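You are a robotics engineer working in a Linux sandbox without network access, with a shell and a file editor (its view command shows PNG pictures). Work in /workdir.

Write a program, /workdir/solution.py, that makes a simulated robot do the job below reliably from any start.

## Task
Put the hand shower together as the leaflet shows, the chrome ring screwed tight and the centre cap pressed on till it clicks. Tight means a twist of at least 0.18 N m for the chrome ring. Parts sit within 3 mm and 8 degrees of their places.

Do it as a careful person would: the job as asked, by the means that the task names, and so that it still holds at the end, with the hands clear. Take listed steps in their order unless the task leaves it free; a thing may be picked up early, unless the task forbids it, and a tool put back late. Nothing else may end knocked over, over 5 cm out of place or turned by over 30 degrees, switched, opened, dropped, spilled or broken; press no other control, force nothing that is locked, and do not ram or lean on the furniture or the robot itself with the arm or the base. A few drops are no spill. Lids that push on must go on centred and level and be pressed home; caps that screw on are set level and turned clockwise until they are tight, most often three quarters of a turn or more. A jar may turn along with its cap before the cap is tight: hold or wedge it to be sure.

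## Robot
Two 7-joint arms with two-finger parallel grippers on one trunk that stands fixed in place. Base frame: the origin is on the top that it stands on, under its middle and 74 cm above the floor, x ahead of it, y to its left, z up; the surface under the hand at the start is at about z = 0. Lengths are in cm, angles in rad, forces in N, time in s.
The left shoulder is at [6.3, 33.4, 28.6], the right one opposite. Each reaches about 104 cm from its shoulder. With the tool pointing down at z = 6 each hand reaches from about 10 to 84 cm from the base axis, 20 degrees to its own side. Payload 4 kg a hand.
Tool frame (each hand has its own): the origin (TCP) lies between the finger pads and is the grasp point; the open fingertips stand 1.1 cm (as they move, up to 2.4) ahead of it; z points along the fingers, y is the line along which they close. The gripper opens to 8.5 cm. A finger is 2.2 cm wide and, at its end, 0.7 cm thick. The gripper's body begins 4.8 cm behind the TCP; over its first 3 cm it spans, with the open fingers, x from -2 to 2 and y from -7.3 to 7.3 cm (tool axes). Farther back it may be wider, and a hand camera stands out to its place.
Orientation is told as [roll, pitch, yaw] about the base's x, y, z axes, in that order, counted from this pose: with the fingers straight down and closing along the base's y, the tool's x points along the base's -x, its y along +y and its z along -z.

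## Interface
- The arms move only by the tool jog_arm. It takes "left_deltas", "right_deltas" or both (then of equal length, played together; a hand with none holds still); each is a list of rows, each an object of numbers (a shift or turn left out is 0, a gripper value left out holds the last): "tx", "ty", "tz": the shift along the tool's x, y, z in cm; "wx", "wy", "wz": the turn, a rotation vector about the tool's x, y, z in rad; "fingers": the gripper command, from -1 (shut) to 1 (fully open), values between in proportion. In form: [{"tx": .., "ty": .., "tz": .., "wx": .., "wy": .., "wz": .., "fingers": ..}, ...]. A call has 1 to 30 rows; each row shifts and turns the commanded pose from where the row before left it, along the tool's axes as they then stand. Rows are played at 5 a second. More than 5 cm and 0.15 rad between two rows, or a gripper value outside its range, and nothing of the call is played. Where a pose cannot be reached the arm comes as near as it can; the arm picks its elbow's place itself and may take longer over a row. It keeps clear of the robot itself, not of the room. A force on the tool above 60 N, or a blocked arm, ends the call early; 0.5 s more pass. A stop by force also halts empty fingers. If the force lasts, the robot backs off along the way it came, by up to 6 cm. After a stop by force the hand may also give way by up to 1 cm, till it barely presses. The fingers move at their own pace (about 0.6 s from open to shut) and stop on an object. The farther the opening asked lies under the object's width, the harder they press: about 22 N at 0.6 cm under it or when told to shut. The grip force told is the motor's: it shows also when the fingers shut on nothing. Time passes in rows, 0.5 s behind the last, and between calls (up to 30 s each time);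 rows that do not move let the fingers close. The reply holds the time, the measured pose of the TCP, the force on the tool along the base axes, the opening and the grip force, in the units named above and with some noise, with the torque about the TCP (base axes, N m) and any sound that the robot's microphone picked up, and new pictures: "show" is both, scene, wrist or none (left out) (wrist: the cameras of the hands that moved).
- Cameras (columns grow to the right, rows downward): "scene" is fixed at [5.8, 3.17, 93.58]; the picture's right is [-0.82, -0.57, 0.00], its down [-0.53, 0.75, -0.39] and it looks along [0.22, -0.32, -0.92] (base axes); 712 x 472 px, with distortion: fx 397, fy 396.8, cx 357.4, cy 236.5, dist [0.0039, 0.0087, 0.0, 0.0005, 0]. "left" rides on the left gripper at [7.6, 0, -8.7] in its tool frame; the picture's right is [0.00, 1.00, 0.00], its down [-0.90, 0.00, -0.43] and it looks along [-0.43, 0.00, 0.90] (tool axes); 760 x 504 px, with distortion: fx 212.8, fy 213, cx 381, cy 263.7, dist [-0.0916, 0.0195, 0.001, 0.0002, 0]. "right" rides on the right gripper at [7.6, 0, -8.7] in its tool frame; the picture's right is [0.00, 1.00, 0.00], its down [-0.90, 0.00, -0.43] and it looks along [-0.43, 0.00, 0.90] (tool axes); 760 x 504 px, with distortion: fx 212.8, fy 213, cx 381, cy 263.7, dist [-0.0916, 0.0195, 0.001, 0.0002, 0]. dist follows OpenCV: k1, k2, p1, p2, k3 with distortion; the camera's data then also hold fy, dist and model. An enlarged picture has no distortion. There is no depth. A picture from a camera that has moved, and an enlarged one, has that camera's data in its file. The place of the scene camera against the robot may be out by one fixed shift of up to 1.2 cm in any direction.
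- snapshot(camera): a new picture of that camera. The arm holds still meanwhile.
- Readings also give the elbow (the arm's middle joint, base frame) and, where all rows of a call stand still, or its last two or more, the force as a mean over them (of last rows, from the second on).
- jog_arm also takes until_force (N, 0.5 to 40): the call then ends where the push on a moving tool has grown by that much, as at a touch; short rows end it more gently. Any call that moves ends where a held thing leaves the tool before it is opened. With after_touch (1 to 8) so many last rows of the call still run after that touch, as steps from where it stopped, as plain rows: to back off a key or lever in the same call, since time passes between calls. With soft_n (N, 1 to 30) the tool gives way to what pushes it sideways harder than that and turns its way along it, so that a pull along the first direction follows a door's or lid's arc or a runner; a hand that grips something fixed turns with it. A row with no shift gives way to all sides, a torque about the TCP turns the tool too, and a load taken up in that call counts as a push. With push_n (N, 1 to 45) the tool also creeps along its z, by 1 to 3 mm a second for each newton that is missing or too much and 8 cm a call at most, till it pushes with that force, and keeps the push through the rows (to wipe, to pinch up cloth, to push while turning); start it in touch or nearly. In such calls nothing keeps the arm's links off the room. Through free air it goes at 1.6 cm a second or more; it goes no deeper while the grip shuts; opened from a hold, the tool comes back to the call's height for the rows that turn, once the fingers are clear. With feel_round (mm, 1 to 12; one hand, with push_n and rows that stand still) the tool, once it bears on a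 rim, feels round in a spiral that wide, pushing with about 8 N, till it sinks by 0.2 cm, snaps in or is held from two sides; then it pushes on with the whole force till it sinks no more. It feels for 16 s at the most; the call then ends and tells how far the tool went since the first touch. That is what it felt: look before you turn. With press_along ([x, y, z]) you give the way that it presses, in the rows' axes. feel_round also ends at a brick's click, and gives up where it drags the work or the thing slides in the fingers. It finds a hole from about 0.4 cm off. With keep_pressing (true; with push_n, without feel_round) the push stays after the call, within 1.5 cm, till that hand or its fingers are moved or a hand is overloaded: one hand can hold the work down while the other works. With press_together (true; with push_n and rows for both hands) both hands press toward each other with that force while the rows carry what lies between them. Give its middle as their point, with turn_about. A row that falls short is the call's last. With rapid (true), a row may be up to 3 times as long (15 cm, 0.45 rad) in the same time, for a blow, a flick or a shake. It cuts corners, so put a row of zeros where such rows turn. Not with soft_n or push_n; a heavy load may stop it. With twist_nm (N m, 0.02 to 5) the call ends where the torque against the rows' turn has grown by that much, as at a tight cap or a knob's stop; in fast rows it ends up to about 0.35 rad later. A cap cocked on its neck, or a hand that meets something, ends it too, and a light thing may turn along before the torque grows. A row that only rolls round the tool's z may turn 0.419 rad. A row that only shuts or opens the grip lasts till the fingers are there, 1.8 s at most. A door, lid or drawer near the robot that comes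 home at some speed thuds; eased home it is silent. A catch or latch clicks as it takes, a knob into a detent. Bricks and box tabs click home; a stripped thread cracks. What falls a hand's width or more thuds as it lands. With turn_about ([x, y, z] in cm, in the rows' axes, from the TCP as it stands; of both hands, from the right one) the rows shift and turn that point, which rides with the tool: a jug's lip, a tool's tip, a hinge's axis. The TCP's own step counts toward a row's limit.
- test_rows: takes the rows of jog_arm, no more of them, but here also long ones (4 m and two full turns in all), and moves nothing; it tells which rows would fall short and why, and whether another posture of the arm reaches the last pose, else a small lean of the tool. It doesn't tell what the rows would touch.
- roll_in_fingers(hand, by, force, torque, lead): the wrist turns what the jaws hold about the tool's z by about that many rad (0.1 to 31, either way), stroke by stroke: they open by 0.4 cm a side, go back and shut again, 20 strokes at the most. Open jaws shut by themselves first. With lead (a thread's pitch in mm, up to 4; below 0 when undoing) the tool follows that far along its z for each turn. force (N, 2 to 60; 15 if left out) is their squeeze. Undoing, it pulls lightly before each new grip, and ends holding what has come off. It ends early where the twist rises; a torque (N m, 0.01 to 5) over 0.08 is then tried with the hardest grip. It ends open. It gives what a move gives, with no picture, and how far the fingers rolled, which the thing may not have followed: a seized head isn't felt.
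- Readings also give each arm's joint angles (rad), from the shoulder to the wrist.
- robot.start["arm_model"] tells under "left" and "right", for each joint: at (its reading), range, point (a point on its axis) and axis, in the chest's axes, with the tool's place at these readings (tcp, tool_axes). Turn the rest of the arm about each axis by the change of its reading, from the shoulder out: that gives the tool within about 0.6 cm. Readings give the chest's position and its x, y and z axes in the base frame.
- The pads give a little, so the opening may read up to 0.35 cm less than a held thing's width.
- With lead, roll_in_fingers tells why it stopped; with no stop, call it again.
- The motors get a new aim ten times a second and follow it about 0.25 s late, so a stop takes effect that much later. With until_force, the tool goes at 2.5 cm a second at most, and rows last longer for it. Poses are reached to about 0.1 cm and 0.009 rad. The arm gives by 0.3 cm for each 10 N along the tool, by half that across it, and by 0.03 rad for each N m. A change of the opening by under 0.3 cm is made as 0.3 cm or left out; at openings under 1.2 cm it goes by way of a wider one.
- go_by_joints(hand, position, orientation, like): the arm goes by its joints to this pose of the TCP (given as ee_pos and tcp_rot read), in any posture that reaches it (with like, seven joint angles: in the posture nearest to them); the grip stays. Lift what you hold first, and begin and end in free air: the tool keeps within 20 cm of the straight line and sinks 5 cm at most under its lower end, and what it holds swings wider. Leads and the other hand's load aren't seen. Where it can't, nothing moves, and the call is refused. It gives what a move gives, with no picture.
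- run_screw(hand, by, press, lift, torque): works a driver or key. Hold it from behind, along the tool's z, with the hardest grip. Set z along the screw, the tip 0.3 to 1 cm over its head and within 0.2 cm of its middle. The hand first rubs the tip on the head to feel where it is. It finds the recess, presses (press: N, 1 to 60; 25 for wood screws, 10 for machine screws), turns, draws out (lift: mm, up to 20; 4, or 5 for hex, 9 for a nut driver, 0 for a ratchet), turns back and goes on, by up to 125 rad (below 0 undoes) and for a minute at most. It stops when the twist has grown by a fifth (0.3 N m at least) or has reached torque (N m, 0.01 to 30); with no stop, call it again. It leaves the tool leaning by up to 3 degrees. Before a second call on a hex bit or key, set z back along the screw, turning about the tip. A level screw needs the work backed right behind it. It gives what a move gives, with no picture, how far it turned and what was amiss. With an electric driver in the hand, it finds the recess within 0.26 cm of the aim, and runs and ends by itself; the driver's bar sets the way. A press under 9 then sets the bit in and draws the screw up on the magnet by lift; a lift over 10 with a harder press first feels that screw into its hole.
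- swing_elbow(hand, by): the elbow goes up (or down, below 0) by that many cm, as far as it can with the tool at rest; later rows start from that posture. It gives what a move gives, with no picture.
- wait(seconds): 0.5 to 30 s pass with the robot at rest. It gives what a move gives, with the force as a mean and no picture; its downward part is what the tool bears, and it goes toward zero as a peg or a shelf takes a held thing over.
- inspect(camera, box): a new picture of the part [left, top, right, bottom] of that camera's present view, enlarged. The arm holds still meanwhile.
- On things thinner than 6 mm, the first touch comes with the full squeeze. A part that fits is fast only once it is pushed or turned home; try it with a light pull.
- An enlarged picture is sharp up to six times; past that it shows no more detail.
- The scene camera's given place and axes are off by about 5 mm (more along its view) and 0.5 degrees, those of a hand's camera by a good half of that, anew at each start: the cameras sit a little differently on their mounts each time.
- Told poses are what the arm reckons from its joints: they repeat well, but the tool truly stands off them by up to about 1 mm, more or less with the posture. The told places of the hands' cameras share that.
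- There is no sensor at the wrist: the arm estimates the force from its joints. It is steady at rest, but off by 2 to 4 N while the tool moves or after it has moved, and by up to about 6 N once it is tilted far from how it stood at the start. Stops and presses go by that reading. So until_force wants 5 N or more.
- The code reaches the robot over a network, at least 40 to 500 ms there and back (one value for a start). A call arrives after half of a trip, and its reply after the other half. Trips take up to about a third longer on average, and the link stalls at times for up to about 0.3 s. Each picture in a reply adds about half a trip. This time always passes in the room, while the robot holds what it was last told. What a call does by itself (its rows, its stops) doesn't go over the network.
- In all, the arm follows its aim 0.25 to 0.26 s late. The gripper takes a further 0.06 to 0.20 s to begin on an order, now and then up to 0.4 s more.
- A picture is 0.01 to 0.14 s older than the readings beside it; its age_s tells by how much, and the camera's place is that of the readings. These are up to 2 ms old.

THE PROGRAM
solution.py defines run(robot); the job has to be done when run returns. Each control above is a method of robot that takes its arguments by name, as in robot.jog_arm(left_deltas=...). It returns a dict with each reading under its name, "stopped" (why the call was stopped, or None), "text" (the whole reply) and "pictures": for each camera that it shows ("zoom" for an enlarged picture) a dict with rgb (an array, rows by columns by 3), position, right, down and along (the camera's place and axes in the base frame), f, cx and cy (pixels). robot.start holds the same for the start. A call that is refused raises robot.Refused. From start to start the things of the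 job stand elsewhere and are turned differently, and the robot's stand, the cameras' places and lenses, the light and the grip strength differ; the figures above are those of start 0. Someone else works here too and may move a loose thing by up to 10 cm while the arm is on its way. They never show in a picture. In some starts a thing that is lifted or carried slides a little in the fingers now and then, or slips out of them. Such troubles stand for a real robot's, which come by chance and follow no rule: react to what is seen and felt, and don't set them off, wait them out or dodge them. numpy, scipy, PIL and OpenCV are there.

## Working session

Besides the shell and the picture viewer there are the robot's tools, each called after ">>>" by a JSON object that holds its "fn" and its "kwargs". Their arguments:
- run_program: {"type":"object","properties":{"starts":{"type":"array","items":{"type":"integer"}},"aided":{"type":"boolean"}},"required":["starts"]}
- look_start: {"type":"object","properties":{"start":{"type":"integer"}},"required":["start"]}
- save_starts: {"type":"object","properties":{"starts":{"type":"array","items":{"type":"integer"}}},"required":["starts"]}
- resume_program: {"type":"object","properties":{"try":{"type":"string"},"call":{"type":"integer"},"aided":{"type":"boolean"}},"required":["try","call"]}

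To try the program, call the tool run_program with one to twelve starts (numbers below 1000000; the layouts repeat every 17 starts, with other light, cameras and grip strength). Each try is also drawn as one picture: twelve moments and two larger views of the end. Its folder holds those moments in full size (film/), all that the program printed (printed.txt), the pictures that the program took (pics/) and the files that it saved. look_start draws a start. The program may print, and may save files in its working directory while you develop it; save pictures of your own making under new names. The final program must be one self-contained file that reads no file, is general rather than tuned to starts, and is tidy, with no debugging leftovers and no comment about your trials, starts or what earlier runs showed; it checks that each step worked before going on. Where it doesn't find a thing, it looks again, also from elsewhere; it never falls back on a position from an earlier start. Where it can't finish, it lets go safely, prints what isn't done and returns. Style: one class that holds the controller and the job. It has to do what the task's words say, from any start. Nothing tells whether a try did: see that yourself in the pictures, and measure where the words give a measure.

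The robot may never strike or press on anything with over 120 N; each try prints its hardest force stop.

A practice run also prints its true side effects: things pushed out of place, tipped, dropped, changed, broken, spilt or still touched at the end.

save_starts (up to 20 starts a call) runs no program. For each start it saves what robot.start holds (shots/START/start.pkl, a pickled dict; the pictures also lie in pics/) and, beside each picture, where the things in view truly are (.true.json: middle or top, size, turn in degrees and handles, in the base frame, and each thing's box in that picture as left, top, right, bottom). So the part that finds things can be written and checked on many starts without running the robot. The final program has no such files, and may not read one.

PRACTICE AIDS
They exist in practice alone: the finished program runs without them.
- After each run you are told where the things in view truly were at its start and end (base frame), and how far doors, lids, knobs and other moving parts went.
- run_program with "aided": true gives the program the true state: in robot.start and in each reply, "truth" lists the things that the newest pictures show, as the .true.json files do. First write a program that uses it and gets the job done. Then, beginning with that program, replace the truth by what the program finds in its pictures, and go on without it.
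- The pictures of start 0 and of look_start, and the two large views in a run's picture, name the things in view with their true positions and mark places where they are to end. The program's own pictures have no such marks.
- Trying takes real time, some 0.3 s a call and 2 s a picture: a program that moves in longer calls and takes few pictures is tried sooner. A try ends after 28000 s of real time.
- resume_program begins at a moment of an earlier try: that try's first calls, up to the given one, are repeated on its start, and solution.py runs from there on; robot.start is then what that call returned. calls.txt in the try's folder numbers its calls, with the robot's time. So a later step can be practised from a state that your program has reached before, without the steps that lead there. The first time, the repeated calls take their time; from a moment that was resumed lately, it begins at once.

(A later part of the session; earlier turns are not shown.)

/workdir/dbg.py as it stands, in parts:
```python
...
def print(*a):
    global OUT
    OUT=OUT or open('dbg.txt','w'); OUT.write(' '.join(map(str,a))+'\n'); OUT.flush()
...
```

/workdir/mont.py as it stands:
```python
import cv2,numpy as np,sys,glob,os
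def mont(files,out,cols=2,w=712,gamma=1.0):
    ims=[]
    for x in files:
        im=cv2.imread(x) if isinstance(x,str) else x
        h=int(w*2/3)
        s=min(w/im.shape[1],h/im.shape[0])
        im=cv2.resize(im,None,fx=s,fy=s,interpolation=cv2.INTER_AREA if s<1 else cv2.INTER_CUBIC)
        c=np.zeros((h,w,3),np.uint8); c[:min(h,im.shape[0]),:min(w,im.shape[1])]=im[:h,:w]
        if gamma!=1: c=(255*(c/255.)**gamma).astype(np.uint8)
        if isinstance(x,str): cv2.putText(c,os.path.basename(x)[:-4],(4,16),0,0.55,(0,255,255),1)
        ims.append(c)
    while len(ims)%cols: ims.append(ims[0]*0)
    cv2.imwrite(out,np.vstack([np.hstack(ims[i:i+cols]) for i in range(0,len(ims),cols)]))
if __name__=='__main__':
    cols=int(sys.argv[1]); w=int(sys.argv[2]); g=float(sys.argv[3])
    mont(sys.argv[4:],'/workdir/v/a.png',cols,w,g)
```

>>> {"fn": "run_program", "kwargs": {"starts": [145,146,147,148,149,150,151,152,153,154,155,156]}}

```text
start 145: the program ran to its end; ended at 1117 s after 595 calls; force stops 0; side effects: none; picture: runs/054_start145/film.png
truly, at the start (base frame, cm): shower handle middle [24.7, -8.4, 3.4], turned -34.0 degrees; seal ring middle [14.1, 22.6, 1.3], turned -45.0 degrees; inlet strainer middle [36.1, -16.9, 0.8], turned 101.0 degrees; diverter disc middle [30.9, 11.7, 0.5], turned 79.0 degrees; pulse wheel middle [11.9, 13.3, 0.5], turned 86.0 degrees; spray chamber middle [44.5, -4.1, 0.7], turned -74.0 degrees; nozzle plate middle [20.1, 17.2, 1.4], turned -36.0 degrees; chrome ring middle [35.5, 1.0, 1.8], turned -46.0 degrees; centre cap middle [43.6, -21.8, 0.6], turned 145.0 degrees; leaflet middle [49.7, 20.1, 13.3], turned -50.0 degrees
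truly, at the end (base frame, cm): shower handle middle [26.2, -7.8, 3.4], turned -27.0 degrees; seal ring middle [19.0, -4.2, 2.2], turned 50.0 degrees; inlet strainer middle [17.8, -3.5, 3.1], turned 110.0 degrees; diverter disc middle [19.0, -4.2, 3.5], turned -25.0 degrees; pulse wheel middle [19.0, -4.2, 4.5], turned 58.0 degrees; spray chamber middle [48.1, -12.3, 0.7], turned -18.0 degrees; nozzle plate middle [19.0, -4.2, 5.2], turned -36.0 degrees; chrome ring middle [19.0, -4.1, 4.2], turned -57.0 degrees; centre cap middle [19.0, -4.1, 6.5], turned 139.0 degrees; leaflet middle [49.7, 20.1, 13.3], turned -50.0 degrees
Mishap: the diverter disc has shifted in the fingers.
Mishap: the nozzle plate slipped out of the fingers.
Mishap: the nozzle plate stops 0.9 cm above its seat.
Mishap: the nozzle plate stops 0.7 cm above its seat.

start 146: the program ran to its end; ended at 648 s after 412 calls; force stops 0; side effects: none; picture: runs/054_start146/film.png
truly, at the start (base frame, cm): shower handle middle [27.8, -27.2, 3.4], turned 158.0 degrees; seal ring middle [17.7, 19.0, 1.3], turned -47.0 degrees; inlet strainer middle [8.4, 3.0, 0.8], turned 144.0 degrees; diverter disc middle [19.6, 2.7, 0.5], turned 115.0 degrees; pulse wheel middle [44.1, -2.0, 0.5], turned -90.0 degrees; spray chamber middle [31.8, -6.7, 0.7], turned 10.0 degrees; nozzle plate middle [23.3, 13.4, 1.4], turned -45.0 degrees; chrome ring middle [55.8, -16.7, 1.8], turned 27.0 degrees; centre cap middle [50.7, -31.1, 0.6], turned 29.0 degrees; leaflet middle [56.0, 15.5, 13.3], turned -47.0 degrees
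truly, at the end (base frame, cm): shower handle middle [28.5, -27.4, 3.4], turned 159.0 degrees; seal ring middle [36.0, -30.2, 2.2], turned 50.0 degrees; diverter disc middle [36.0, -30.3, 3.5], turned 155.0 degrees; pulse wheel middle [36.0, -30.3, 4.5], turned -107.0 degrees; spray chamber middle [36.0, -30.3, 4.7], turned -17.0 degrees; nozzle plate middle [36.0, -30.3, 5.5], turned -17.0 degrees; chrome ring middle [36.0, -30.3, 4.2], turned 41.0 degrees; centre cap middle [36.0, -30.3, 6.5], turned -32.0 degrees; leaflet middle [56.0, 15.5, 13.3], turned -47.0 degrees

start 147: the program ran to its end; ended at 640 s after 425 calls; force stops 0; side effects: none; picture: runs/054_start147/film.png
truly, at the start (base frame, cm): shower handle middle [31.2, -25.2, 3.4], turned 6.0 degrees; seal ring middle [36.7, 10.5, 1.3], turned -92.0 degrees; inlet strainer middle [18.4, -5.3, 0.8], turned 170.0 degrees; diverter disc middle [19.7, 13.9, 0.5], turned 23.0 degrees; pulse wheel middle [12.1, -7.0, 0.5], turned -104.0 degrees; spray chamber middle [14.9, -15.2, 0.7], turned -154.0 degrees; nozzle plate middle [36.0, 3.0, 1.4], turned -90.0 degrees; chrome ring middle [30.3, -49.7, 1.8], turned -150.0 degrees; centre cap middle [23.5, -32.9, 0.6], turned -22.0 degrees; leaflet middle [56.1, -15.8, 13.3], turned -88.0 degrees
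truly, at the end (base frame, cm): shower handle middle [32.7, -28.9, 3.4], turned -88.0 degrees; seal ring middle [32.4, -20.9, 2.2], turned -96.0 degrees; inlet strainer middle [32.4, -19.5, 3.1], turned 103.0 degrees; diverter disc middle [32.4, -20.9, 3.5], turned -91.0 degrees; spray chamber middle [32.4, -20.9, 4.7], turned -95.0 degrees; nozzle plate middle [32.4, -20.9, 5.5], turned -100.0 degrees; chrome ring middle [32.4, -20.9, 4.2], turned -156.0 degrees; centre cap middle [32.4, -20.9, 6.5], turned -35.0 degrees; leaflet middle [56.1, -15.8, 13.3], turned -88.0 degrees

start 148: the program ran to its end; ended at 777 s after 490 calls; force stops 0; side effects: none; picture: runs/054_start148/film.png
truly, at the start (base frame, cm): shower handle middle [37.5, 4.0, 3.4], turned -40.0 degrees; seal ring middle [80.7, -10.9, 1.3], turned 180.0 degrees; inlet strainer middle [72.8, -16.9, 0.8], turned -24.0 degrees; diverter disc middle [75.4, 14.6, 0.5], turned 22.0 degrees; pulse wheel middle [53.6, 14.2, 0.5], turned 20.0 degrees; spray chamber middle [54.7, -3.5, 0.7], turned 165.0 degrees; nozzle plate middle [73.0, -11.0, 1.4], turned 180.0 degrees; chrome ring middle [51.0, -11.6, 1.8], turned 70.0 degrees; centre cap middle [30.3, -11.8, 0.6], turned -174.0 degrees; leaflet middle [62.3, -30.9, 13.3], turned 178.0 degrees
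truly, at the end (base frame, cm): shower handle middle [37.4, 3.5, 3.4], turned -39.0 degrees; seal ring middle [31.2, 8.6, 2.2], turned -178.0 degrees; diverter disc middle [31.1, 8.5, 3.5], turned -39.0 degrees; pulse wheel middle [31.1, 8.5, 4.5], turned -45.0 degrees; spray chamber middle [31.1, 8.6, 4.7], turned 140.0 degrees; nozzle plate middle [31.1, 8.5, 5.5], turned 138.0 degrees; chrome ring middle [31.1, 8.6, 4.2], turned 66.0 degrees; centre cap middle [31.1, 8.6, 6.5], turned 178.0 degrees; leaflet middle [62.3, -30.9, 13.3], turned 178.0 degrees
Mishap: the pictures of the left camera do not agree.
Mishap: the pulse wheel has shifted in the fingers.

start 149: the program ran to its end; ended at 642 s after 444 calls; force stops 0; side effects: none; picture: runs/054_start149/film.png
truly, at the start (base frame, cm): shower handle middle [32.7, 10.8, 3.4], turned -117.0 degrees; seal ring middle [79.7, -10.9, 1.3], turned 180.0 degrees; inlet strainer middle [57.5, -0.5, 0.8], turned 127.0 degrees; diverter disc middle [72.4, 9.5, 0.5], turned -131.0 degrees; pulse wheel middle [81.6, -0.3, 0.5], turned -172.0 degrees; spray chamber middle [56.5, -11.4, 0.7], turned -104.0 degrees; nozzle plate middle [73.0, -11.0, 1.4], turned 180.0 degrees; chrome ring middle [48.8, 5.2, 1.8], turned 110.0 degrees; centre cap middle [21.0, -2.1, 0.6], turned 99.0 degrees; leaflet middle [66.8, -31.0, 13.3], turned -165.0 degrees
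truly, at the end (base frame, cm): shower handle middle [33.4, 11.2, 3.4], turned -115.0 degrees; seal ring middle [36.7, 18.5, 2.2], turned -95.0 degrees; inlet strainer middle [37.3, 19.7, 3.1], turned 162.0 degrees; diverter disc middle [36.7, 18.4, 3.5], turned -114.0 degrees; spray chamber middle [36.7, 18.4, 4.7], turned -116.0 degrees; nozzle plate middle [36.7, 18.4, 5.5], turned -116.0 degrees; chrome ring middle [36.7, 18.5, 4.2], turned 109.0 degrees; centre cap middle [36.7, 18.5, 6.5], turned 104.0 degrees

start 150: the program ran to its end; ended at 935 s after 506 calls; force stops 0; side effects: none; picture: runs/054_start150/film.png
truly, at the start (base frame, cm): shower handle middle [36.7, -12.5, 3.4], turned -53.0 degrees; seal ring middle [21.1, 14.7, 1.3], turned -45.0 degrees; inlet strainer middle [33.3, -20.4, 0.8], turned -1.0 degrees; diverter disc middle [32.0, 6.3, 0.5], turned -85.0 degrees; pulse wheel middle [18.1, -18.6, 0.5], turned 174.0 degrees; spray chamber middle [52.9, -13.2, 0.7], turned -137.0 degrees; nozzle plate middle [26.9, 10.2, 1.4], turned -42.0 degrees; chrome ring middle [41.1, 2.0, 1.8], turned 20.0 degrees; centre cap middle [51.9, -27.2, 0.6], turned 164.0 degrees; leaflet middle [52.1, 17.0, 13.3], turned -51.0 degrees
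truly, at the end (base frame, cm): shower handle middle [32.8, -8.4, 3.4], turned -49.0 degrees; seal ring middle [27.5, -2.3, 2.2], turned -65.0 degrees; inlet strainer middle [26.6, -1.3, 3.1], turned 64.0 degrees; diverter disc middle [27.5, -2.3, 3.5], turned -48.0 degrees; pulse wheel middle [27.5, -2.3, 4.5], turned 174.0 degrees; spray chamber middle [27.5, -2.3, 4.7], turned 131.0 degrees; nozzle plate middle [27.5, -2.4, 5.5], turned -49.0 degrees; chrome ring middle [27.5, -2.3, 4.2], turned 21.0 degrees; centre cap middle [27.5, -2.3, 6.5], turned -178.0 degrees; leaflet middle [52.1, 17.0, 13.3], turned -51.0 degrees
Mishap: the diverter disc stops 2.7 cm above its seat.
Mishap: the diverter disc slipped out of the fingers.
Mishap: the nozzle plate is no longer where it was seen.

start 151: the program ran to its end; ended at 658 s after 481 calls; force stops 0; side effects: none; picture: runs/054_start151/film.png
truly, at the start (base frame, cm): shower handle middle [50.7, 10.0, 3.4], turned -79.0 degrees; seal ring middle [19.0, 11.0, 1.3], turned 0.0 degrees; inlet strainer middle [43.1, 11.0, 0.8], turned -29.0 degrees; diverter disc middle [37.2, 11.0, 0.5], turned 117.0 degrees; pulse wheel middle [29.1, -7.9, 0.5], turned -144.0 degrees; spray chamber middle [60.6, 9.9, 0.7], turned -33.0 degrees; nozzle plate middle [27.0, 11.0, 1.4], turned 0.0 degrees; chrome ring middle [69.7, 12.9, 1.8], turned -46.0 degrees; centre cap middle [80.1, -11.4, 0.6], turned 46.0 degrees; leaflet middle [43.7, 33.3, 13.3], turned 0.0 degrees
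truly, at the end (base frame, cm): shower handle middle [51.0, 10.5, 3.4], turned -81.0 degrees; seal ring middle [49.8, 18.4, 2.2], turned -5.0 degrees; diverter disc middle [49.8, 18.4, 3.5], turned -81.0 degrees; pulse wheel middle [49.8, 18.4, 4.5], turned -66.0 degrees; spray chamber middle [49.8, 18.5, 4.7], turned -82.0 degrees; nozzle plate middle [49.8, 18.5, 5.5], turned -83.0 degrees; chrome ring middle [49.8, 18.4, 4.2], turned -76.0 degrees; centre cap middle [49.8, 18.4, 6.5], turned 146.0 degrees; leaflet middle [43.7, 33.3, 13.3], turned 0.0 degrees
Mishap: the chrome ring is no longer under the fingers.

start 152: the program ran to its end; ended at 737 s after 464 calls; force stops 0; side effects: none; picture: runs/054_start152/film.png
truly, at the start (base frame, cm): shower handle middle [16.3, -30.7, 3.4], turned 89.0 degrees; seal ring middle [31.0, 1.0, 1.3], turned -90.0 degrees; inlet strainer middle [24.1, -29.0, 0.8], turned -119.0 degrees; diverter disc middle [12.2, -12.6, 0.5], turned -130.0 degrees; pulse wheel middle [42.9, -1.7, 0.5], turned 5.0 degrees; spray chamber middle [32.9, -21.4, 0.7], turned -163.0 degrees; nozzle plate middle [29.9, -7.0, 1.4], turned -95.0 degrees; chrome ring middle [23.5, -51.0, 1.8], turned -32.0 degrees; centre cap middle [27.0, -24.9, 0.6], turned -13.0 degrees; leaflet middle [52.5, -28.8, 13.3], turned -99.0 degrees
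truly, at the end (base frame, cm): shower handle middle [43.5, 11.9, 3.4], turned -28.0 degrees; seal ring middle [36.4, 15.6, 2.2], turned -91.0 degrees; inlet strainer middle [35.2, 16.2, 3.1], turned -42.0 degrees; diverter disc middle [36.4, 15.6, 3.5], turned -28.0 degrees; pulse wheel middle [36.4, 15.6, 4.5], turned 18.0 degrees; spray chamber middle [36.4, 15.6, 4.7], turned 153.0 degrees; nozzle plate middle [36.4, 15.6, 5.5], turned -27.0 degrees; chrome ring middle [36.4, 15.6, 4.2], turned -42.0 degrees; centre cap middle [36.4, 15.6, 6.5], turned -13.0 degrees; leaflet middle [52.5, -28.8, 13.3], turned -99.0 degrees
Mishap: the pictures of the left camera do not agree.

start 153: the program ran to its end; ended at 664 s after 424 calls; force stops 0; side effects: none; picture: runs/054_start153/film.png
truly, at the start (base frame, cm): shower handle middle [20.5, -18.8, 3.4], turned 132.0 degrees; seal ring middle [36.0, 6.0, 1.3], turned -90.0 degrees; inlet strainer middle [44.1, -16.5, 0.8], turned -159.0 degrees; diverter disc middle [21.2, 8.5, 0.5], turned -74.0 degrees; pulse wheel middle [27.8, 5.0, 0.5], turned -76.0 degrees; spray chamber middle [37.0, -26.3, 0.7], turned -40.0 degrees; nozzle plate middle [36.3, -1.9, 1.4], turned -87.0 degrees; chrome ring middle [35.7, -36.3, 1.8], turned -53.0 degrees; centre cap middle [30.8, -53.4, 0.6], turned 124.0 degrees; leaflet middle [58.8, -31.5, 13.3], turned -88.0 degrees
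truly, at the end (base frame, cm): shower handle middle [25.1, -11.7, 3.4], turned 150.0 degrees; seal ring middle [32.1, -15.7, 2.2], turned -88.0 degrees; inlet strainer middle [33.3, -16.3, 3.1], turned 171.0 degrees; diverter disc middle [32.1, -15.7, 3.5], turned 150.0 degrees; pulse wheel middle [32.1, -15.7, 4.5], turned -79.0 degrees; spray chamber middle [32.1, -15.7, 4.7], turned -34.0 degrees; nozzle plate middle [32.1, -15.7, 5.5], turned -34.0 degrees; chrome ring middle [32.1, -15.7, 4.2], turned -67.0 degrees; centre cap middle [32.1, -15.7, 6.5], turned 125.0 degrees; leaflet middle [58.8, -31.5, 13.3], turned -88.0 degrees

start 154: the program ran to its end; ended at 599 s after 399 calls; force stops 0; side effects: none; picture: runs/054_start154/film.png
truly, at the start (base frame, cm): shower handle middle [44.1, -10.8, 3.4], turned -165.0 degrees; seal ring middle [46.0, 16.0, 1.3], turned -90.0 degrees; inlet strainer middle [55.3, 9.0, 0.8], turned -61.0 degrees; diverter disc middle [26.3, 23.2, 0.5], turned -17.0 degrees; pulse wheel middle [37.8, -1.3, 0.5], turned 162.0 degrees; spray chamber middle [27.7, -25.8, 0.7], turned 46.0 degrees; nozzle plate middle [45.5, 8.4, 1.4], turned -90.0 degrees; chrome ring middle [44.0, -34.0, 1.8], turned -101.0 degrees; centre cap middle [22.1, -7.9, 0.6], turned -167.0 degrees; leaflet middle [67.7, -13.7, 13.3], turned -90.0 degrees
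truly, at the end (base frame, cm): shower handle middle [44.0, -10.3, 3.4], turned -165.0 degrees; seal ring middle [51.8, -8.2, 2.2], turned -92.0 degrees; diverter disc middle [51.8, -8.2, 3.5], turned -165.0 degrees; pulse wheel middle [51.8, -8.2, 4.5], turned 152.0 degrees; spray chamber middle [51.8, -8.2, 4.7], turned 14.0 degrees; nozzle plate middle [51.8, -8.2, 5.5], turned -175.0 degrees; chrome ring middle [51.8, -8.2, 4.2], turned -83.0 degrees; centre cap middle [51.8, -8.2, 6.5], turned -165.0 degrees; leaflet middle [67.7, -13.7, 13.3], turned -90.0 degrees

start 155: the program ran to its end; ended at 803 s after 577 calls; force stops 0; side effects: none; picture: runs/054_start155/film.png
truly, at the start (base frame, cm): shower handle middle [56.1, 15.1, 3.4], turned 100.0 degrees; seal ring middle [76.0, -6.0, 1.3], turned 180.0 degrees; inlet strainer middle [76.1, -13.4, 0.8], turned -19.0 degrees; diverter disc middle [71.5, 15.2, 0.5], turned -107.0 degrees; pulse wheel middle [58.6, -8.4, 0.5], turned 63.0 degrees; spray chamber middle [39.3, 2.5, 0.7], turned 44.0 degrees; nozzle plate middle [68.0, -6.0, 1.4], turned 180.0 degrees; chrome ring middle [19.8, -1.1, 1.8], turned 28.0 degrees; centre cap middle [36.3, 13.5, 0.6], turned -78.0 degrees; leaflet middle [50.1, -27.0, 13.3], turned -170.0 degrees
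truly, at the end (base frame, cm): shower handle middle [57.2, 14.4, 3.4], turned 98.0 degrees; seal ring middle [58.3, 6.5, 2.2], turned -47.0 degrees; diverter disc middle [58.3, 6.5, 3.5], turned 99.0 degrees; pulse wheel middle [58.4, 6.5, 4.5], turned 40.0 degrees; spray chamber middle [58.4, 6.5, 4.7], turned 100.0 degrees; nozzle plate middle [58.4, 6.5, 5.5], turned 101.0 degrees; chrome ring middle [58.4, 6.5, 4.2], turned 7.0 degrees; centre cap middle [58.4, 6.5, 6.5], turned -84.0 degrees; leaflet middle [50.1, -27.0, 13.3], turned -170.0 degrees
Mishap: the seal ring has shifted in the fingers.
Mishap: the seal ring slipped out of the fingers.
Mishap: the pulse wheel is no longer where it was seen.
Mishap: the nozzle plate slipped out of the fingers.
Mishap: the nozzle plate slipped out of the fingers.

start 156: the program ran to its end; ended at 710 s after 427 calls; force stops 0; side effects: none; picture: runs/054_start156/film.png
truly, at the start (base frame, cm): shower handle middle [18.8, -14.8, 3.4], turned 86.0 degrees; seal ring middle [21.2, 15.6, 1.3], turned -45.0 degrees; inlet strainer middle [37.0, 7.3, 0.8], turned -176.0 degrees; diverter disc middle [9.5, 20.7, 0.5], turned -116.0 degrees; pulse wheel middle [34.2, 26.4, 0.5], turned -62.0 degrees; spray chamber middle [46.4, -17.3, 0.7], turned 147.0 degrees; nozzle plate middle [26.9, 9.9, 1.4], turned -45.0 degrees; chrome ring middle [60.0, -28.6, 1.8], turned 90.0 degrees; centre cap middle [39.9, -20.0, 0.6], turned 173.0 degrees; leaflet middle [59.4, 10.5, 13.3], turned -46.0 degrees
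truly, at the end (base frame, cm): shower handle middle [21.2, -3.3, 3.4], turned 150.0 degrees; seal ring middle [28.1, -7.3, 2.2], turned -60.0 degrees; inlet strainer middle [29.3, -8.1, 3.1], turned 92.0 degrees; diverter disc middle [28.1, -7.4, 3.5], turned 152.0 degrees; pulse wheel middle [28.1, -7.3, 4.5], turned -74.0 degrees; spray chamber middle [28.1, -7.4, 4.7], turned 150.0 degrees; nozzle plate middle [28.1, -7.4, 5.5], turned -31.0 degrees; chrome ring middle [28.1, -7.4, 4.2], turned 79.0 degrees; centre cap middle [28.1, -7.4, 6.5], turned 172.0 degrees; leaflet middle [59.4, 10.5, 13.3], turned -46.0 degrees
```

View /workdir/runs/054_start145/film.png

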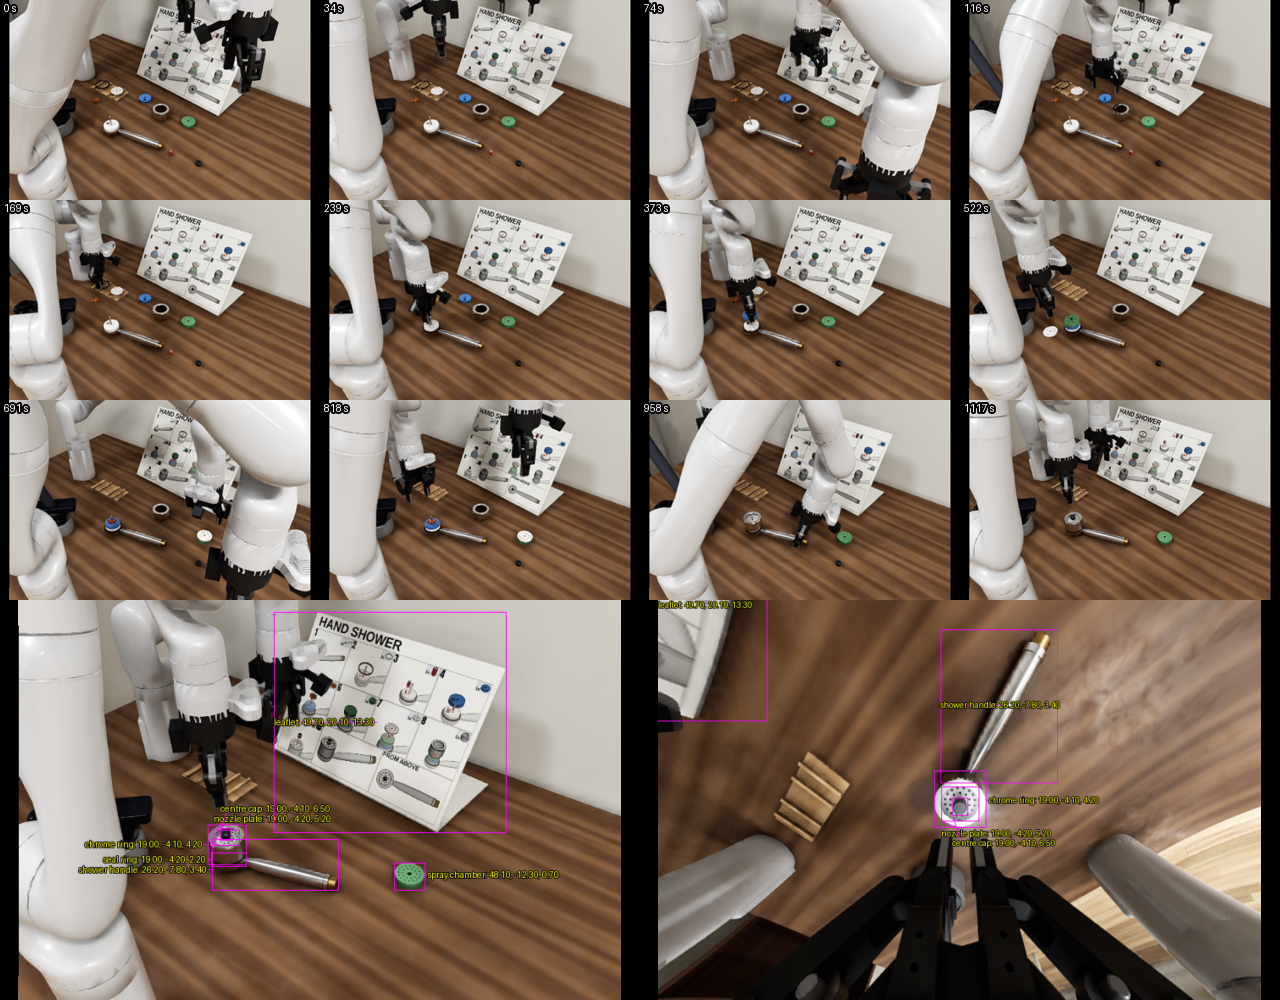

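```bash
cd /workdir && ls runs/054_start145/pics | grep png | sed 's/_zoom.png//' | tr '\n' ' '; sed -n '/def top_end/,/def candidates/p' main.py; sed -n '/def candidates/,/def shaft_turn/p' main.py | head -24
```

```text
000_left.png 000_right.png 000_scene.png 008 009 010 011 012 013 014 015 017 018 019 026 027 028 029 031 037 043 045 047 051 054 056 063 065 067 077 079 081 086 091 093 098 108 111 119 122 131 133 143 155 157 167 169 181 186 188 199 201 217 219 224 226 228 232 238 240 253 255 270 272 276 278 285 287 297 299 303 305 313 315 329 331 334 336 347 349 360 363 365 368 372 374 383 385 407 409 412 414 416 423 439 441 443 446 451 453 460 462 481 483 486 488 490 495 498 500 509 511 526 528 531 534 542 544 552 554 558 559 561 572 620 622 630 632 640 642     def top_end(self, views, part, centre, axis):
        """The axis, pointed out of the part's top. On parts with nozzles, views that face an end tell which it is."""
        if part.name in REVERSIBLE:
            return axis * np.copysign(1, axis[2])
        if not part.marks:
            return axis
        facing = np.array([normalised(view.position - centre) @ axis for view in views])
        facing, axis = (each * np.sign(facing[abs(facing).argmax()]) for each in (facing, axis))
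        frame = Rotation.align_vectors([axis], [[0, 0, 1]])[0].as_matrix()
        turned = [changed(view, position=(view.position - centre) @ frame, axes=frame.T @ view.axes)
                  for view, share in zip(views, facing) if share > 0.8 * facing.max()]
        tops = [self.measure(view, part, np.array([0, 0, part.height / 2, 0]), 0.4, 0.55, True) for view in turned]
        return -axis if any(top is None for top in tops) else axis

    def hidden(self, view, point):
        """Whether the leaflet, the wall or the robot itself is in the way of the view."""
        sight = np.linspace(point, view.position, 30)[:, None]
        trunk = self.obstacles(self.place)[:5]
        arms = np.vstack([self.body(hand, self.aim[hand][None])[0][0, WRIST + 1:] for hand in SIDE])
        return (self.room_distance(sight).min() < 0.5 or length(sight - arms).min() < 6
                or np.any((length(sight[..., :2] - trunk[:, :2]) < trunk[:, 2] + 1) & (sight[..., 2] < trunk[:, 3])))

    def candidates(self, view, part, least, fallen=False):
    def candidates(self, view, part, least, fallen=False):
        """A few spots that look like a part in shape and colour, best first.
        A part that has fallen may lie on other things."""
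        cell, height = 0.125, part.height + RACK_TOP * (part.name in (SEAL, PLATE))
        middle = self.unproject(view, np.array(view.rgb.shape[1::-1]) / 2, height)
        search = 0.9 * length(middle - view.position)
        score, points = self.likeness(view, self.tones(view), part, middle, search, cell)
        if fallen or part.colour:
            mask = np.float32(self.colours(view)[part.tint if fallen else part.colour])
            size = int(1.6 * part.radius / cell) | 1
            share = cv2.blur(self.sample(view, mask, points, cv2.BORDER_CONSTANT), (size, size))
            score += 0.7 * share / (share + 0.06) - 0.5 if fallen else 0.4 * np.minimum(2 * share, 1) - 0.4
        score[np.min([length(points - shoulder * [1, 1, 0]) for shoulder in self.shoulder.values()], 0) > 95] = 0
        for name, place in self.place.items():
            if not (fallen and name == HANDLE):
                spot = self.unproject(view, self.project(view, place[:3]), height)
                score[length(points - spot) < (1.5 if fallen else PARTS[name].radius)] = 0
        found = []
        for _ in range(25):
            point = points[np.unravel_index(score.argmax(), score.shape)]
            if score.max() < least or len(found) == 3 + fallen:
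                break
            score[length(points - point) < 2 + fallen * part.radius / 2] = 0
            if not self.hidden(view, point):
```

```bash
cd /workdir && P=runs/054_start145/pics; python3 mont.py 5 320 0.8 $(for n in 334 336 347 349 360 363 365 368 372 374 383 385 407 409 412 414 416 423 439 441 443 446 451 453 460 462 481 483 486 488; do echo $P/${n}_zoom.png; done); sed -n 335,420p runs/054_start145/calls.txt | awk '{printf "%s %s %s | ", $1,$2,$4}'
```

```text
335 587.8 jog_arm | 336 590.0 jog_arm | 337 590.3 inspect | 338 592.5 jog_arm | 339 592.9 inspect | 340 594.4 jog_arm | 341 595.4 jog_arm | 342 596.4 jog_arm | 343 597.5 jog_arm | 344 598.5 jog_arm | 345 600.4 jog_arm | 346 603.2 jog_arm | 347 620.3 jog_arm | 348 637.3 jog_arm | 349 638.5 jog_arm | 350 639.8 jog_arm | 351 641.1 jog_arm | 352 644.4 jog_arm | 353 645.5 jog_arm | 354 648.8 jog_arm | 355 650.0 jog_arm | 356 651.3 jog_arm | 357 652.5 jog_arm | 358 655.4 jog_arm | 359 655.7 inspect | 360 657.3 jog_arm | 361 657.7 inspect | 362 661.0 jog_arm | 363 662.5 jog_arm | 364 662.8 inspect | 365 665.2 jog_arm | 366 665.6 inspect | 367 668.0 jog_arm | 368 668.3 inspect | 369 671.8 jog_arm | 370 673.7 swing_elbow | 371 675.5 go_by_joints | 372 676.5 jog_arm | 373 679.8 jog_arm | 374 681.4 jog_arm | 375 681.7 inspect | 376 688.1 jog_arm | 377 689.5 jog_arm | 378 690.9 jog_arm | 379 692.1 jog_arm | 380 695.6 jog_arm | 381 697.3 jog_arm | 382 698.5 jog_arm | 383 701.6 jog_arm | 384 705.9 jog_arm | 385 707.6 jog_arm | 386 708.8 jog_arm | 387 710.2 jog_arm | 388 712.3 jog_arm | 389 713.6 jog_arm | 390 713.9 inspect | 391 716.4 jog_arm | 392 716.8 inspect | 393 719.3 jog_arm | 394 719.6 inspect | 395 723.1 jog_arm | 396 724.3 jog_arm | 397 724.6 inspect | 398 731.1 jog_arm | 399 733.0 jog_arm | 400 734.2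 jog_arm | 401 734.5 inspect | 402 736.6 jog_arm | 403 736.9 inspect | 404 738.9 jog_arm | 405 740.1 jog_arm | 406 741.6 jog_arm | 407 742.8 jog_arm | 408 746.2 jog_arm | 409 747.9 jog_arm | 410 748.2 inspect | 411 750.4 jog_arm | 412 750.7 inspect | 413 752.1 jog_arm | 414 753.2 jog_arm | 415 754.2 jog_arm | 416 756.6 jog_arm | 417 759.5 jog_arm | 418 776.5 jog_arm | 419 793.6 jog_arm | 420 794.8 jog_arm | 
```

View /workdir/v/a.png

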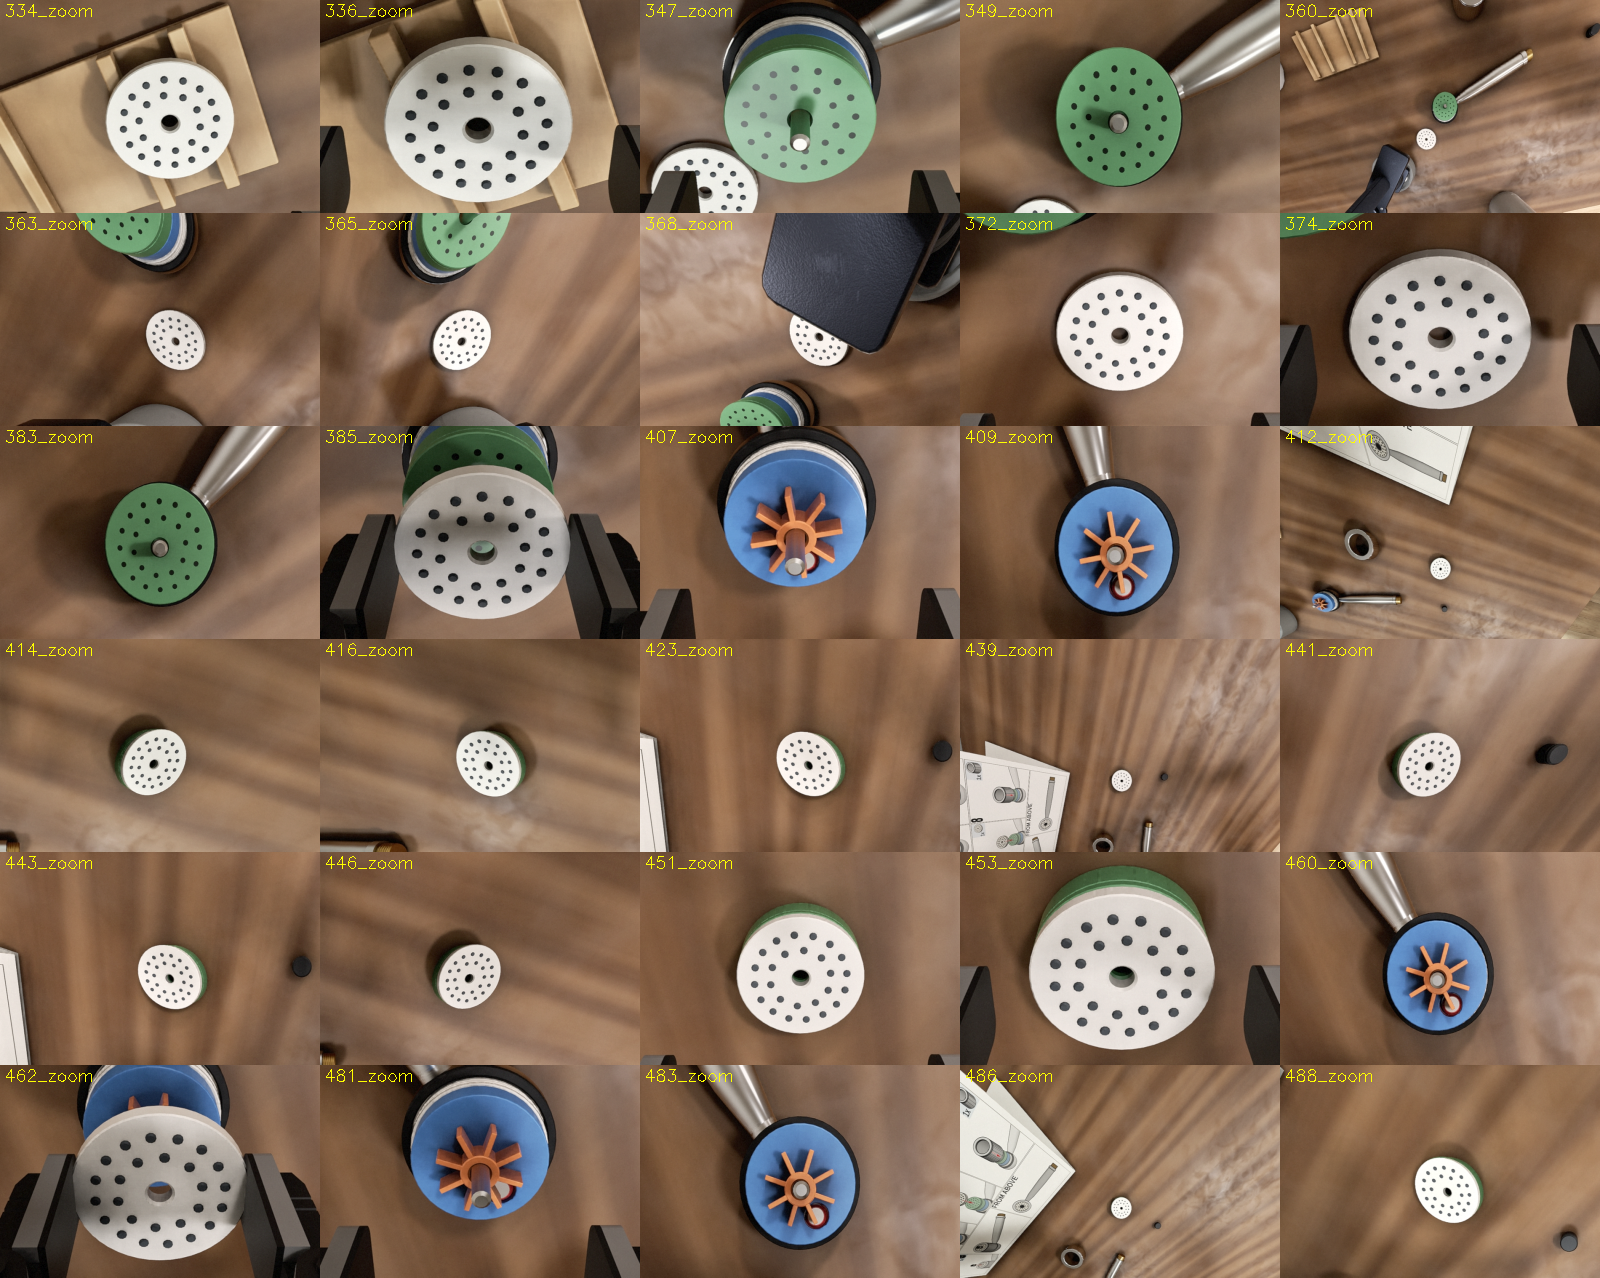

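```bash
cd /workdir && cat > exp_peek.py <<'EOF'
def run(robot):
    s=robot.start
    print(s['text'][:900])
    T={}
    for c in ('scene','left','right'):
        r=robot.snapshot(camera=c)
        for t in r.get('truth') or []: T[t['name']]=t
    for k in ('shower handle','diverter disc','pulse wheel','spray chamber','nozzle plate'):
        if k in T: print(k,T[k]['centre'],'tilt',T[k]['tilt'],T[k]['foot_top_z'],T[k]['yaw'])
    robot.inspect(camera='scene',box=[190,230,330,325])
    for h in ('left','right'): robot.inspect(camera=h,box=[260,170,500,370])
EOF
cp exp_peek.py solution.py
```

```text
(no output)
```

>>> {"fn": "resume_program", "kwargs": {"try": "054_start145", "call": 348, "aided": true}}

```text
start 145: the program ran to its end; ended at 641 s after 6 calls; force stops 0; side effects: shower face is still touched; picture: runs/055_start145/film.png
truly, at the start (base frame, cm): shower handle middle [24.7, -8.4, 3.4], turned -34.0 degrees; seal ring middle [14.1, 22.6, 1.3], turned -45.0 degrees; inlet strainer middle [36.1, -16.9, 0.8], turned 101.0 degrees; diverter disc middle [30.9, 11.7, 0.5], turned 79.0 degrees; pulse wheel middle [11.9, 13.3, 0.5], turned 86.0 degrees; spray chamber middle [44.5, -4.1, 0.7], turned -74.0 degrees; nozzle plate middle [20.1, 17.2, 1.4], turned -36.0 degrees; chrome ring middle [35.5, 1.0, 1.8], turned -46.0 degrees; centre cap middle [43.6, -21.8, 0.6], turned 145.0 degrees; leaflet middle [49.7, 20.1, 13.3], turned -50.0 degrees
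truly, at the end (base frame, cm): shower handle middle [25.5, -8.0, 3.4], turned -30.0 degrees; seal ring middle [18.6, -4.1, 2.2], turned 43.0 degrees; diverter disc middle [18.6, -4.0, 3.5], turned -33.0 degrees; spray chamber middle [18.6, -4.0, 4.7], turned -34.0 degrees; nozzle plate middle [19.0, -3.9, 6.8], turned -38.0 degrees; chrome ring middle [35.5, 1.0, 1.8], turned -46.0 degrees; centre cap middle [43.6, -21.8, 0.6], turned 145.0 degrees; leaflet middle [49.7, 20.1, 13.3], turned -50.0 degrees
time: 637.3
left_ee_pos: [19.01, -3.84, 8.41]
left_tcp_rot: [0.012, 0.002, -2.936]
left_ft_force: [-0.6, -3.1, 7.4]
left_mean force: [1.37, -0.78, 8.85]
left_wrist_torque: [-0.07, 0.13, 0.32]
left_width: 4.81
left_finger_force: 26.5
left_joint angles: [1.391, 0.518, 0.223, 2.025, -0.195, 0.606, -1.241]
left_elbow: [10.31, 12.51, 65.11]
right_ee_pos: [40.96, -47.88, 22.05]
right_tcp_rot: [0.003, -0.002, -2.042]
right_ft_force: [0.7, -1.3, 1.2]
right_mean force: [0.66, -1.36, 1.21]
right_wrist_torque: [0.17, 0.23, -0.05]
right_width: 5.08
right_finger_force: 0.1
right_joint angles: [-0.023, 0.274, 0.483, 1.862, -0.147, 1.037, 1.665]
right_elbow: [17.69, -33.89, 69.0]
left joints allow a turn about the tool's z of: [5.585, -2.443]
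the left tool went since the first touch: [0.02, 0.12, -0.1]
chest position: [-0.01, 0.0, 28.57]
chest axes: [[1.0, 0.0, 0.0], [0.0, 1.0, 0.0], [0.0, 0.0, 1.0]]
shower handle [25.5, -8.0, 3.4] tilt 1 [-0.1, 6.8] -30.0
diverter disc [18.6, -4.0, 3.5] tilt 1 [3.0, 4.1] -33.0
pulse wheel [18.6, -4.0, 4.5] tilt 1 [4.0, 5.0] 56.0
spray chamber [18.6, -4.0, 4.7] tilt 1 [4.0, 5.4] -34.0
nozzle plate [19.0, -3.9, 6.8] tilt 31 [4.9, 8.7] -38.0
```

```bash
cd /workdir && cp main.py solution.py; ls -d runs/055*; ls runs/055*/pics | grep png
```

```text
runs/055_start145
397_scene.png
398_left.png
399_right.png
400_zoom.png
401_zoom.png
402_zoom.png
```

```bash
cd /workdir && python3 mont.py 2 640 0.8 runs/055_start145/pics/400_zoom.png runs/055_start145/pics/401_zoom.png; cp exp_peek.py solution.py
```

```text
(no output)
```

View /workdir/v/a.png

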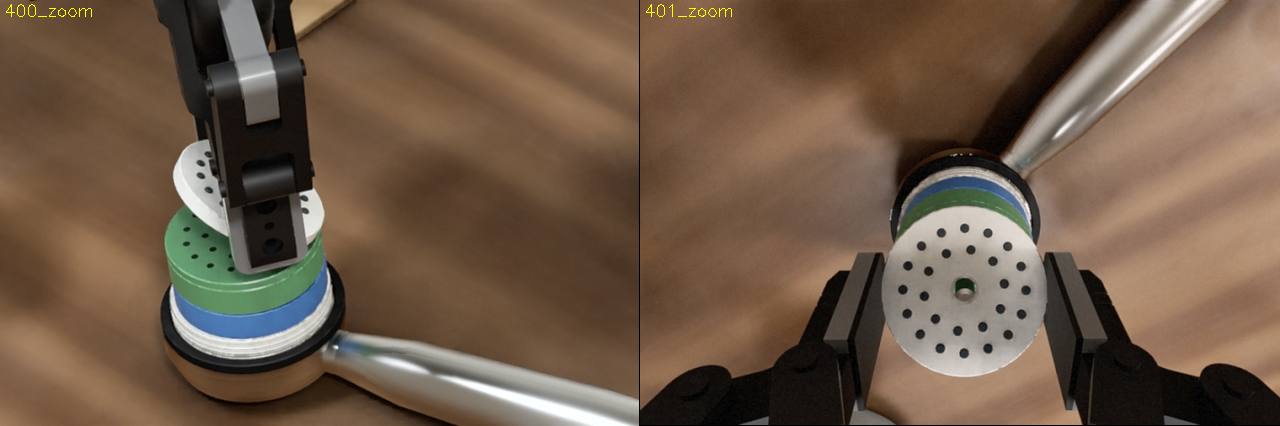

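>>> {"fn": "resume_program", "kwargs": {"try": "054_start145", "call": 350, "aided": true}}

```text
start 145: the program ran to its end; ended at 643 s after 6 calls; force stops 0; side effects: shower face is still touched; shower cup does not stay where it was left; picture: runs/056_start145/film.png
truly, at the start (base frame, cm): shower handle middle [24.7, -8.4, 3.4], turned -34.0 degrees; seal ring middle [14.1, 22.6, 1.3], turned -45.0 degrees; inlet strainer middle [36.1, -16.9, 0.8], turned 101.0 degrees; diverter disc middle [30.9, 11.7, 0.5], turned 79.0 degrees; pulse wheel middle [11.9, 13.3, 0.5], turned 86.0 degrees; spray chamber middle [44.5, -4.1, 0.7], turned -74.0 degrees; nozzle plate middle [20.1, 17.2, 1.4], turned -36.0 degrees; chrome ring middle [35.5, 1.0, 1.8], turned -46.0 degrees; centre cap middle [43.6, -21.8, 0.6], turned 145.0 degrees; leaflet middle [49.7, 20.1, 13.3], turned -50.0 degrees
truly, at the end (base frame, cm): shower handle middle [25.5, -8.0, 3.4], turned -31.0 degrees; seal ring middle [18.6, -3.9, 2.2], turned 42.0 degrees; diverter disc middle [18.6, -3.9, 3.5], turned -34.0 degrees; pulse wheel middle [18.6, -3.9, 4.5], turned 55.0 degrees; spray chamber middle [19.0, -3.6, 10.6], turned -35.0 degrees; nozzle plate middle [19.1, -3.6, 13.4], turned -39.0 degrees; chrome ring middle [35.5, 1.0, 1.8], turned -46.0 degrees; centre cap middle [43.6, -21.8, 0.6], turned 145.0 degrees; leaflet middle [49.7, 20.1, 13.3], turned -50.0 degrees
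time: 639.8
left_ee_pos: [19.11, -3.55, 15.06]
left_tcp_rot: [0.005, 0.004, -2.946]
left_ft_force: [0.8, -0.6, -0.5]
left_wrist_torque: [-0.04, 0.22, 0.17]
left_width: 4.81
left_finger_force: 26.3
left_joint angles: [1.422, 0.387, 0.262, 1.95, -0.129, 0.817, -1.288]
left_elbow: [8.91, 17.21, 67.5]
right_ee_pos: [40.96, -47.88, 22.05]
right_tcp_rot: [0.004, -0.002, -2.042]
right_ft_force: [0.6, -1.3, 1.2]
right_wrist_torque: [0.17, 0.23, -0.04]
right_width: 5.08
right_finger_force: 0.2
right_joint angles: [-0.023, 0.276, 0.483, 1.862, -0.147, 1.037, 1.665]
right_elbow: [17.71, -33.9, 69.0]
left joints allow a turn about the tool's z of: [5.585, -2.443]
chest position: [-0.01, 0.0, 28.57]
chest axes: [[1.0, 0.0, 0.0], [0.0, 1.0, 0.0], [0.0, 0.0, 1.0]]
shower handle [25.5, -8.0, 3.4] tilt 0 [0.0, 6.7] -31.0
diverter disc [18.6, -3.9, 3.5] tilt 0 [3.0, 4.0] -34.0
pulse wheel [18.6, -3.9, 4.5] tilt 0 [4.0, 4.9] 55.0
spray chamber [18.9, -3.6, 10.8] tilt 12 [9.5, 12.1] -35.0
nozzle plate [19.1, -3.6, 13.4] tilt 31 [11.5, 15.3] -39.0
```

```bash
cd /workdir && cp main.py solution.py; ls runs/056*/pics | grep png
```

```text
400_scene.png
401_left.png
402_right.png
403_zoom.png
404_zoom.png
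405_zoom.png
```

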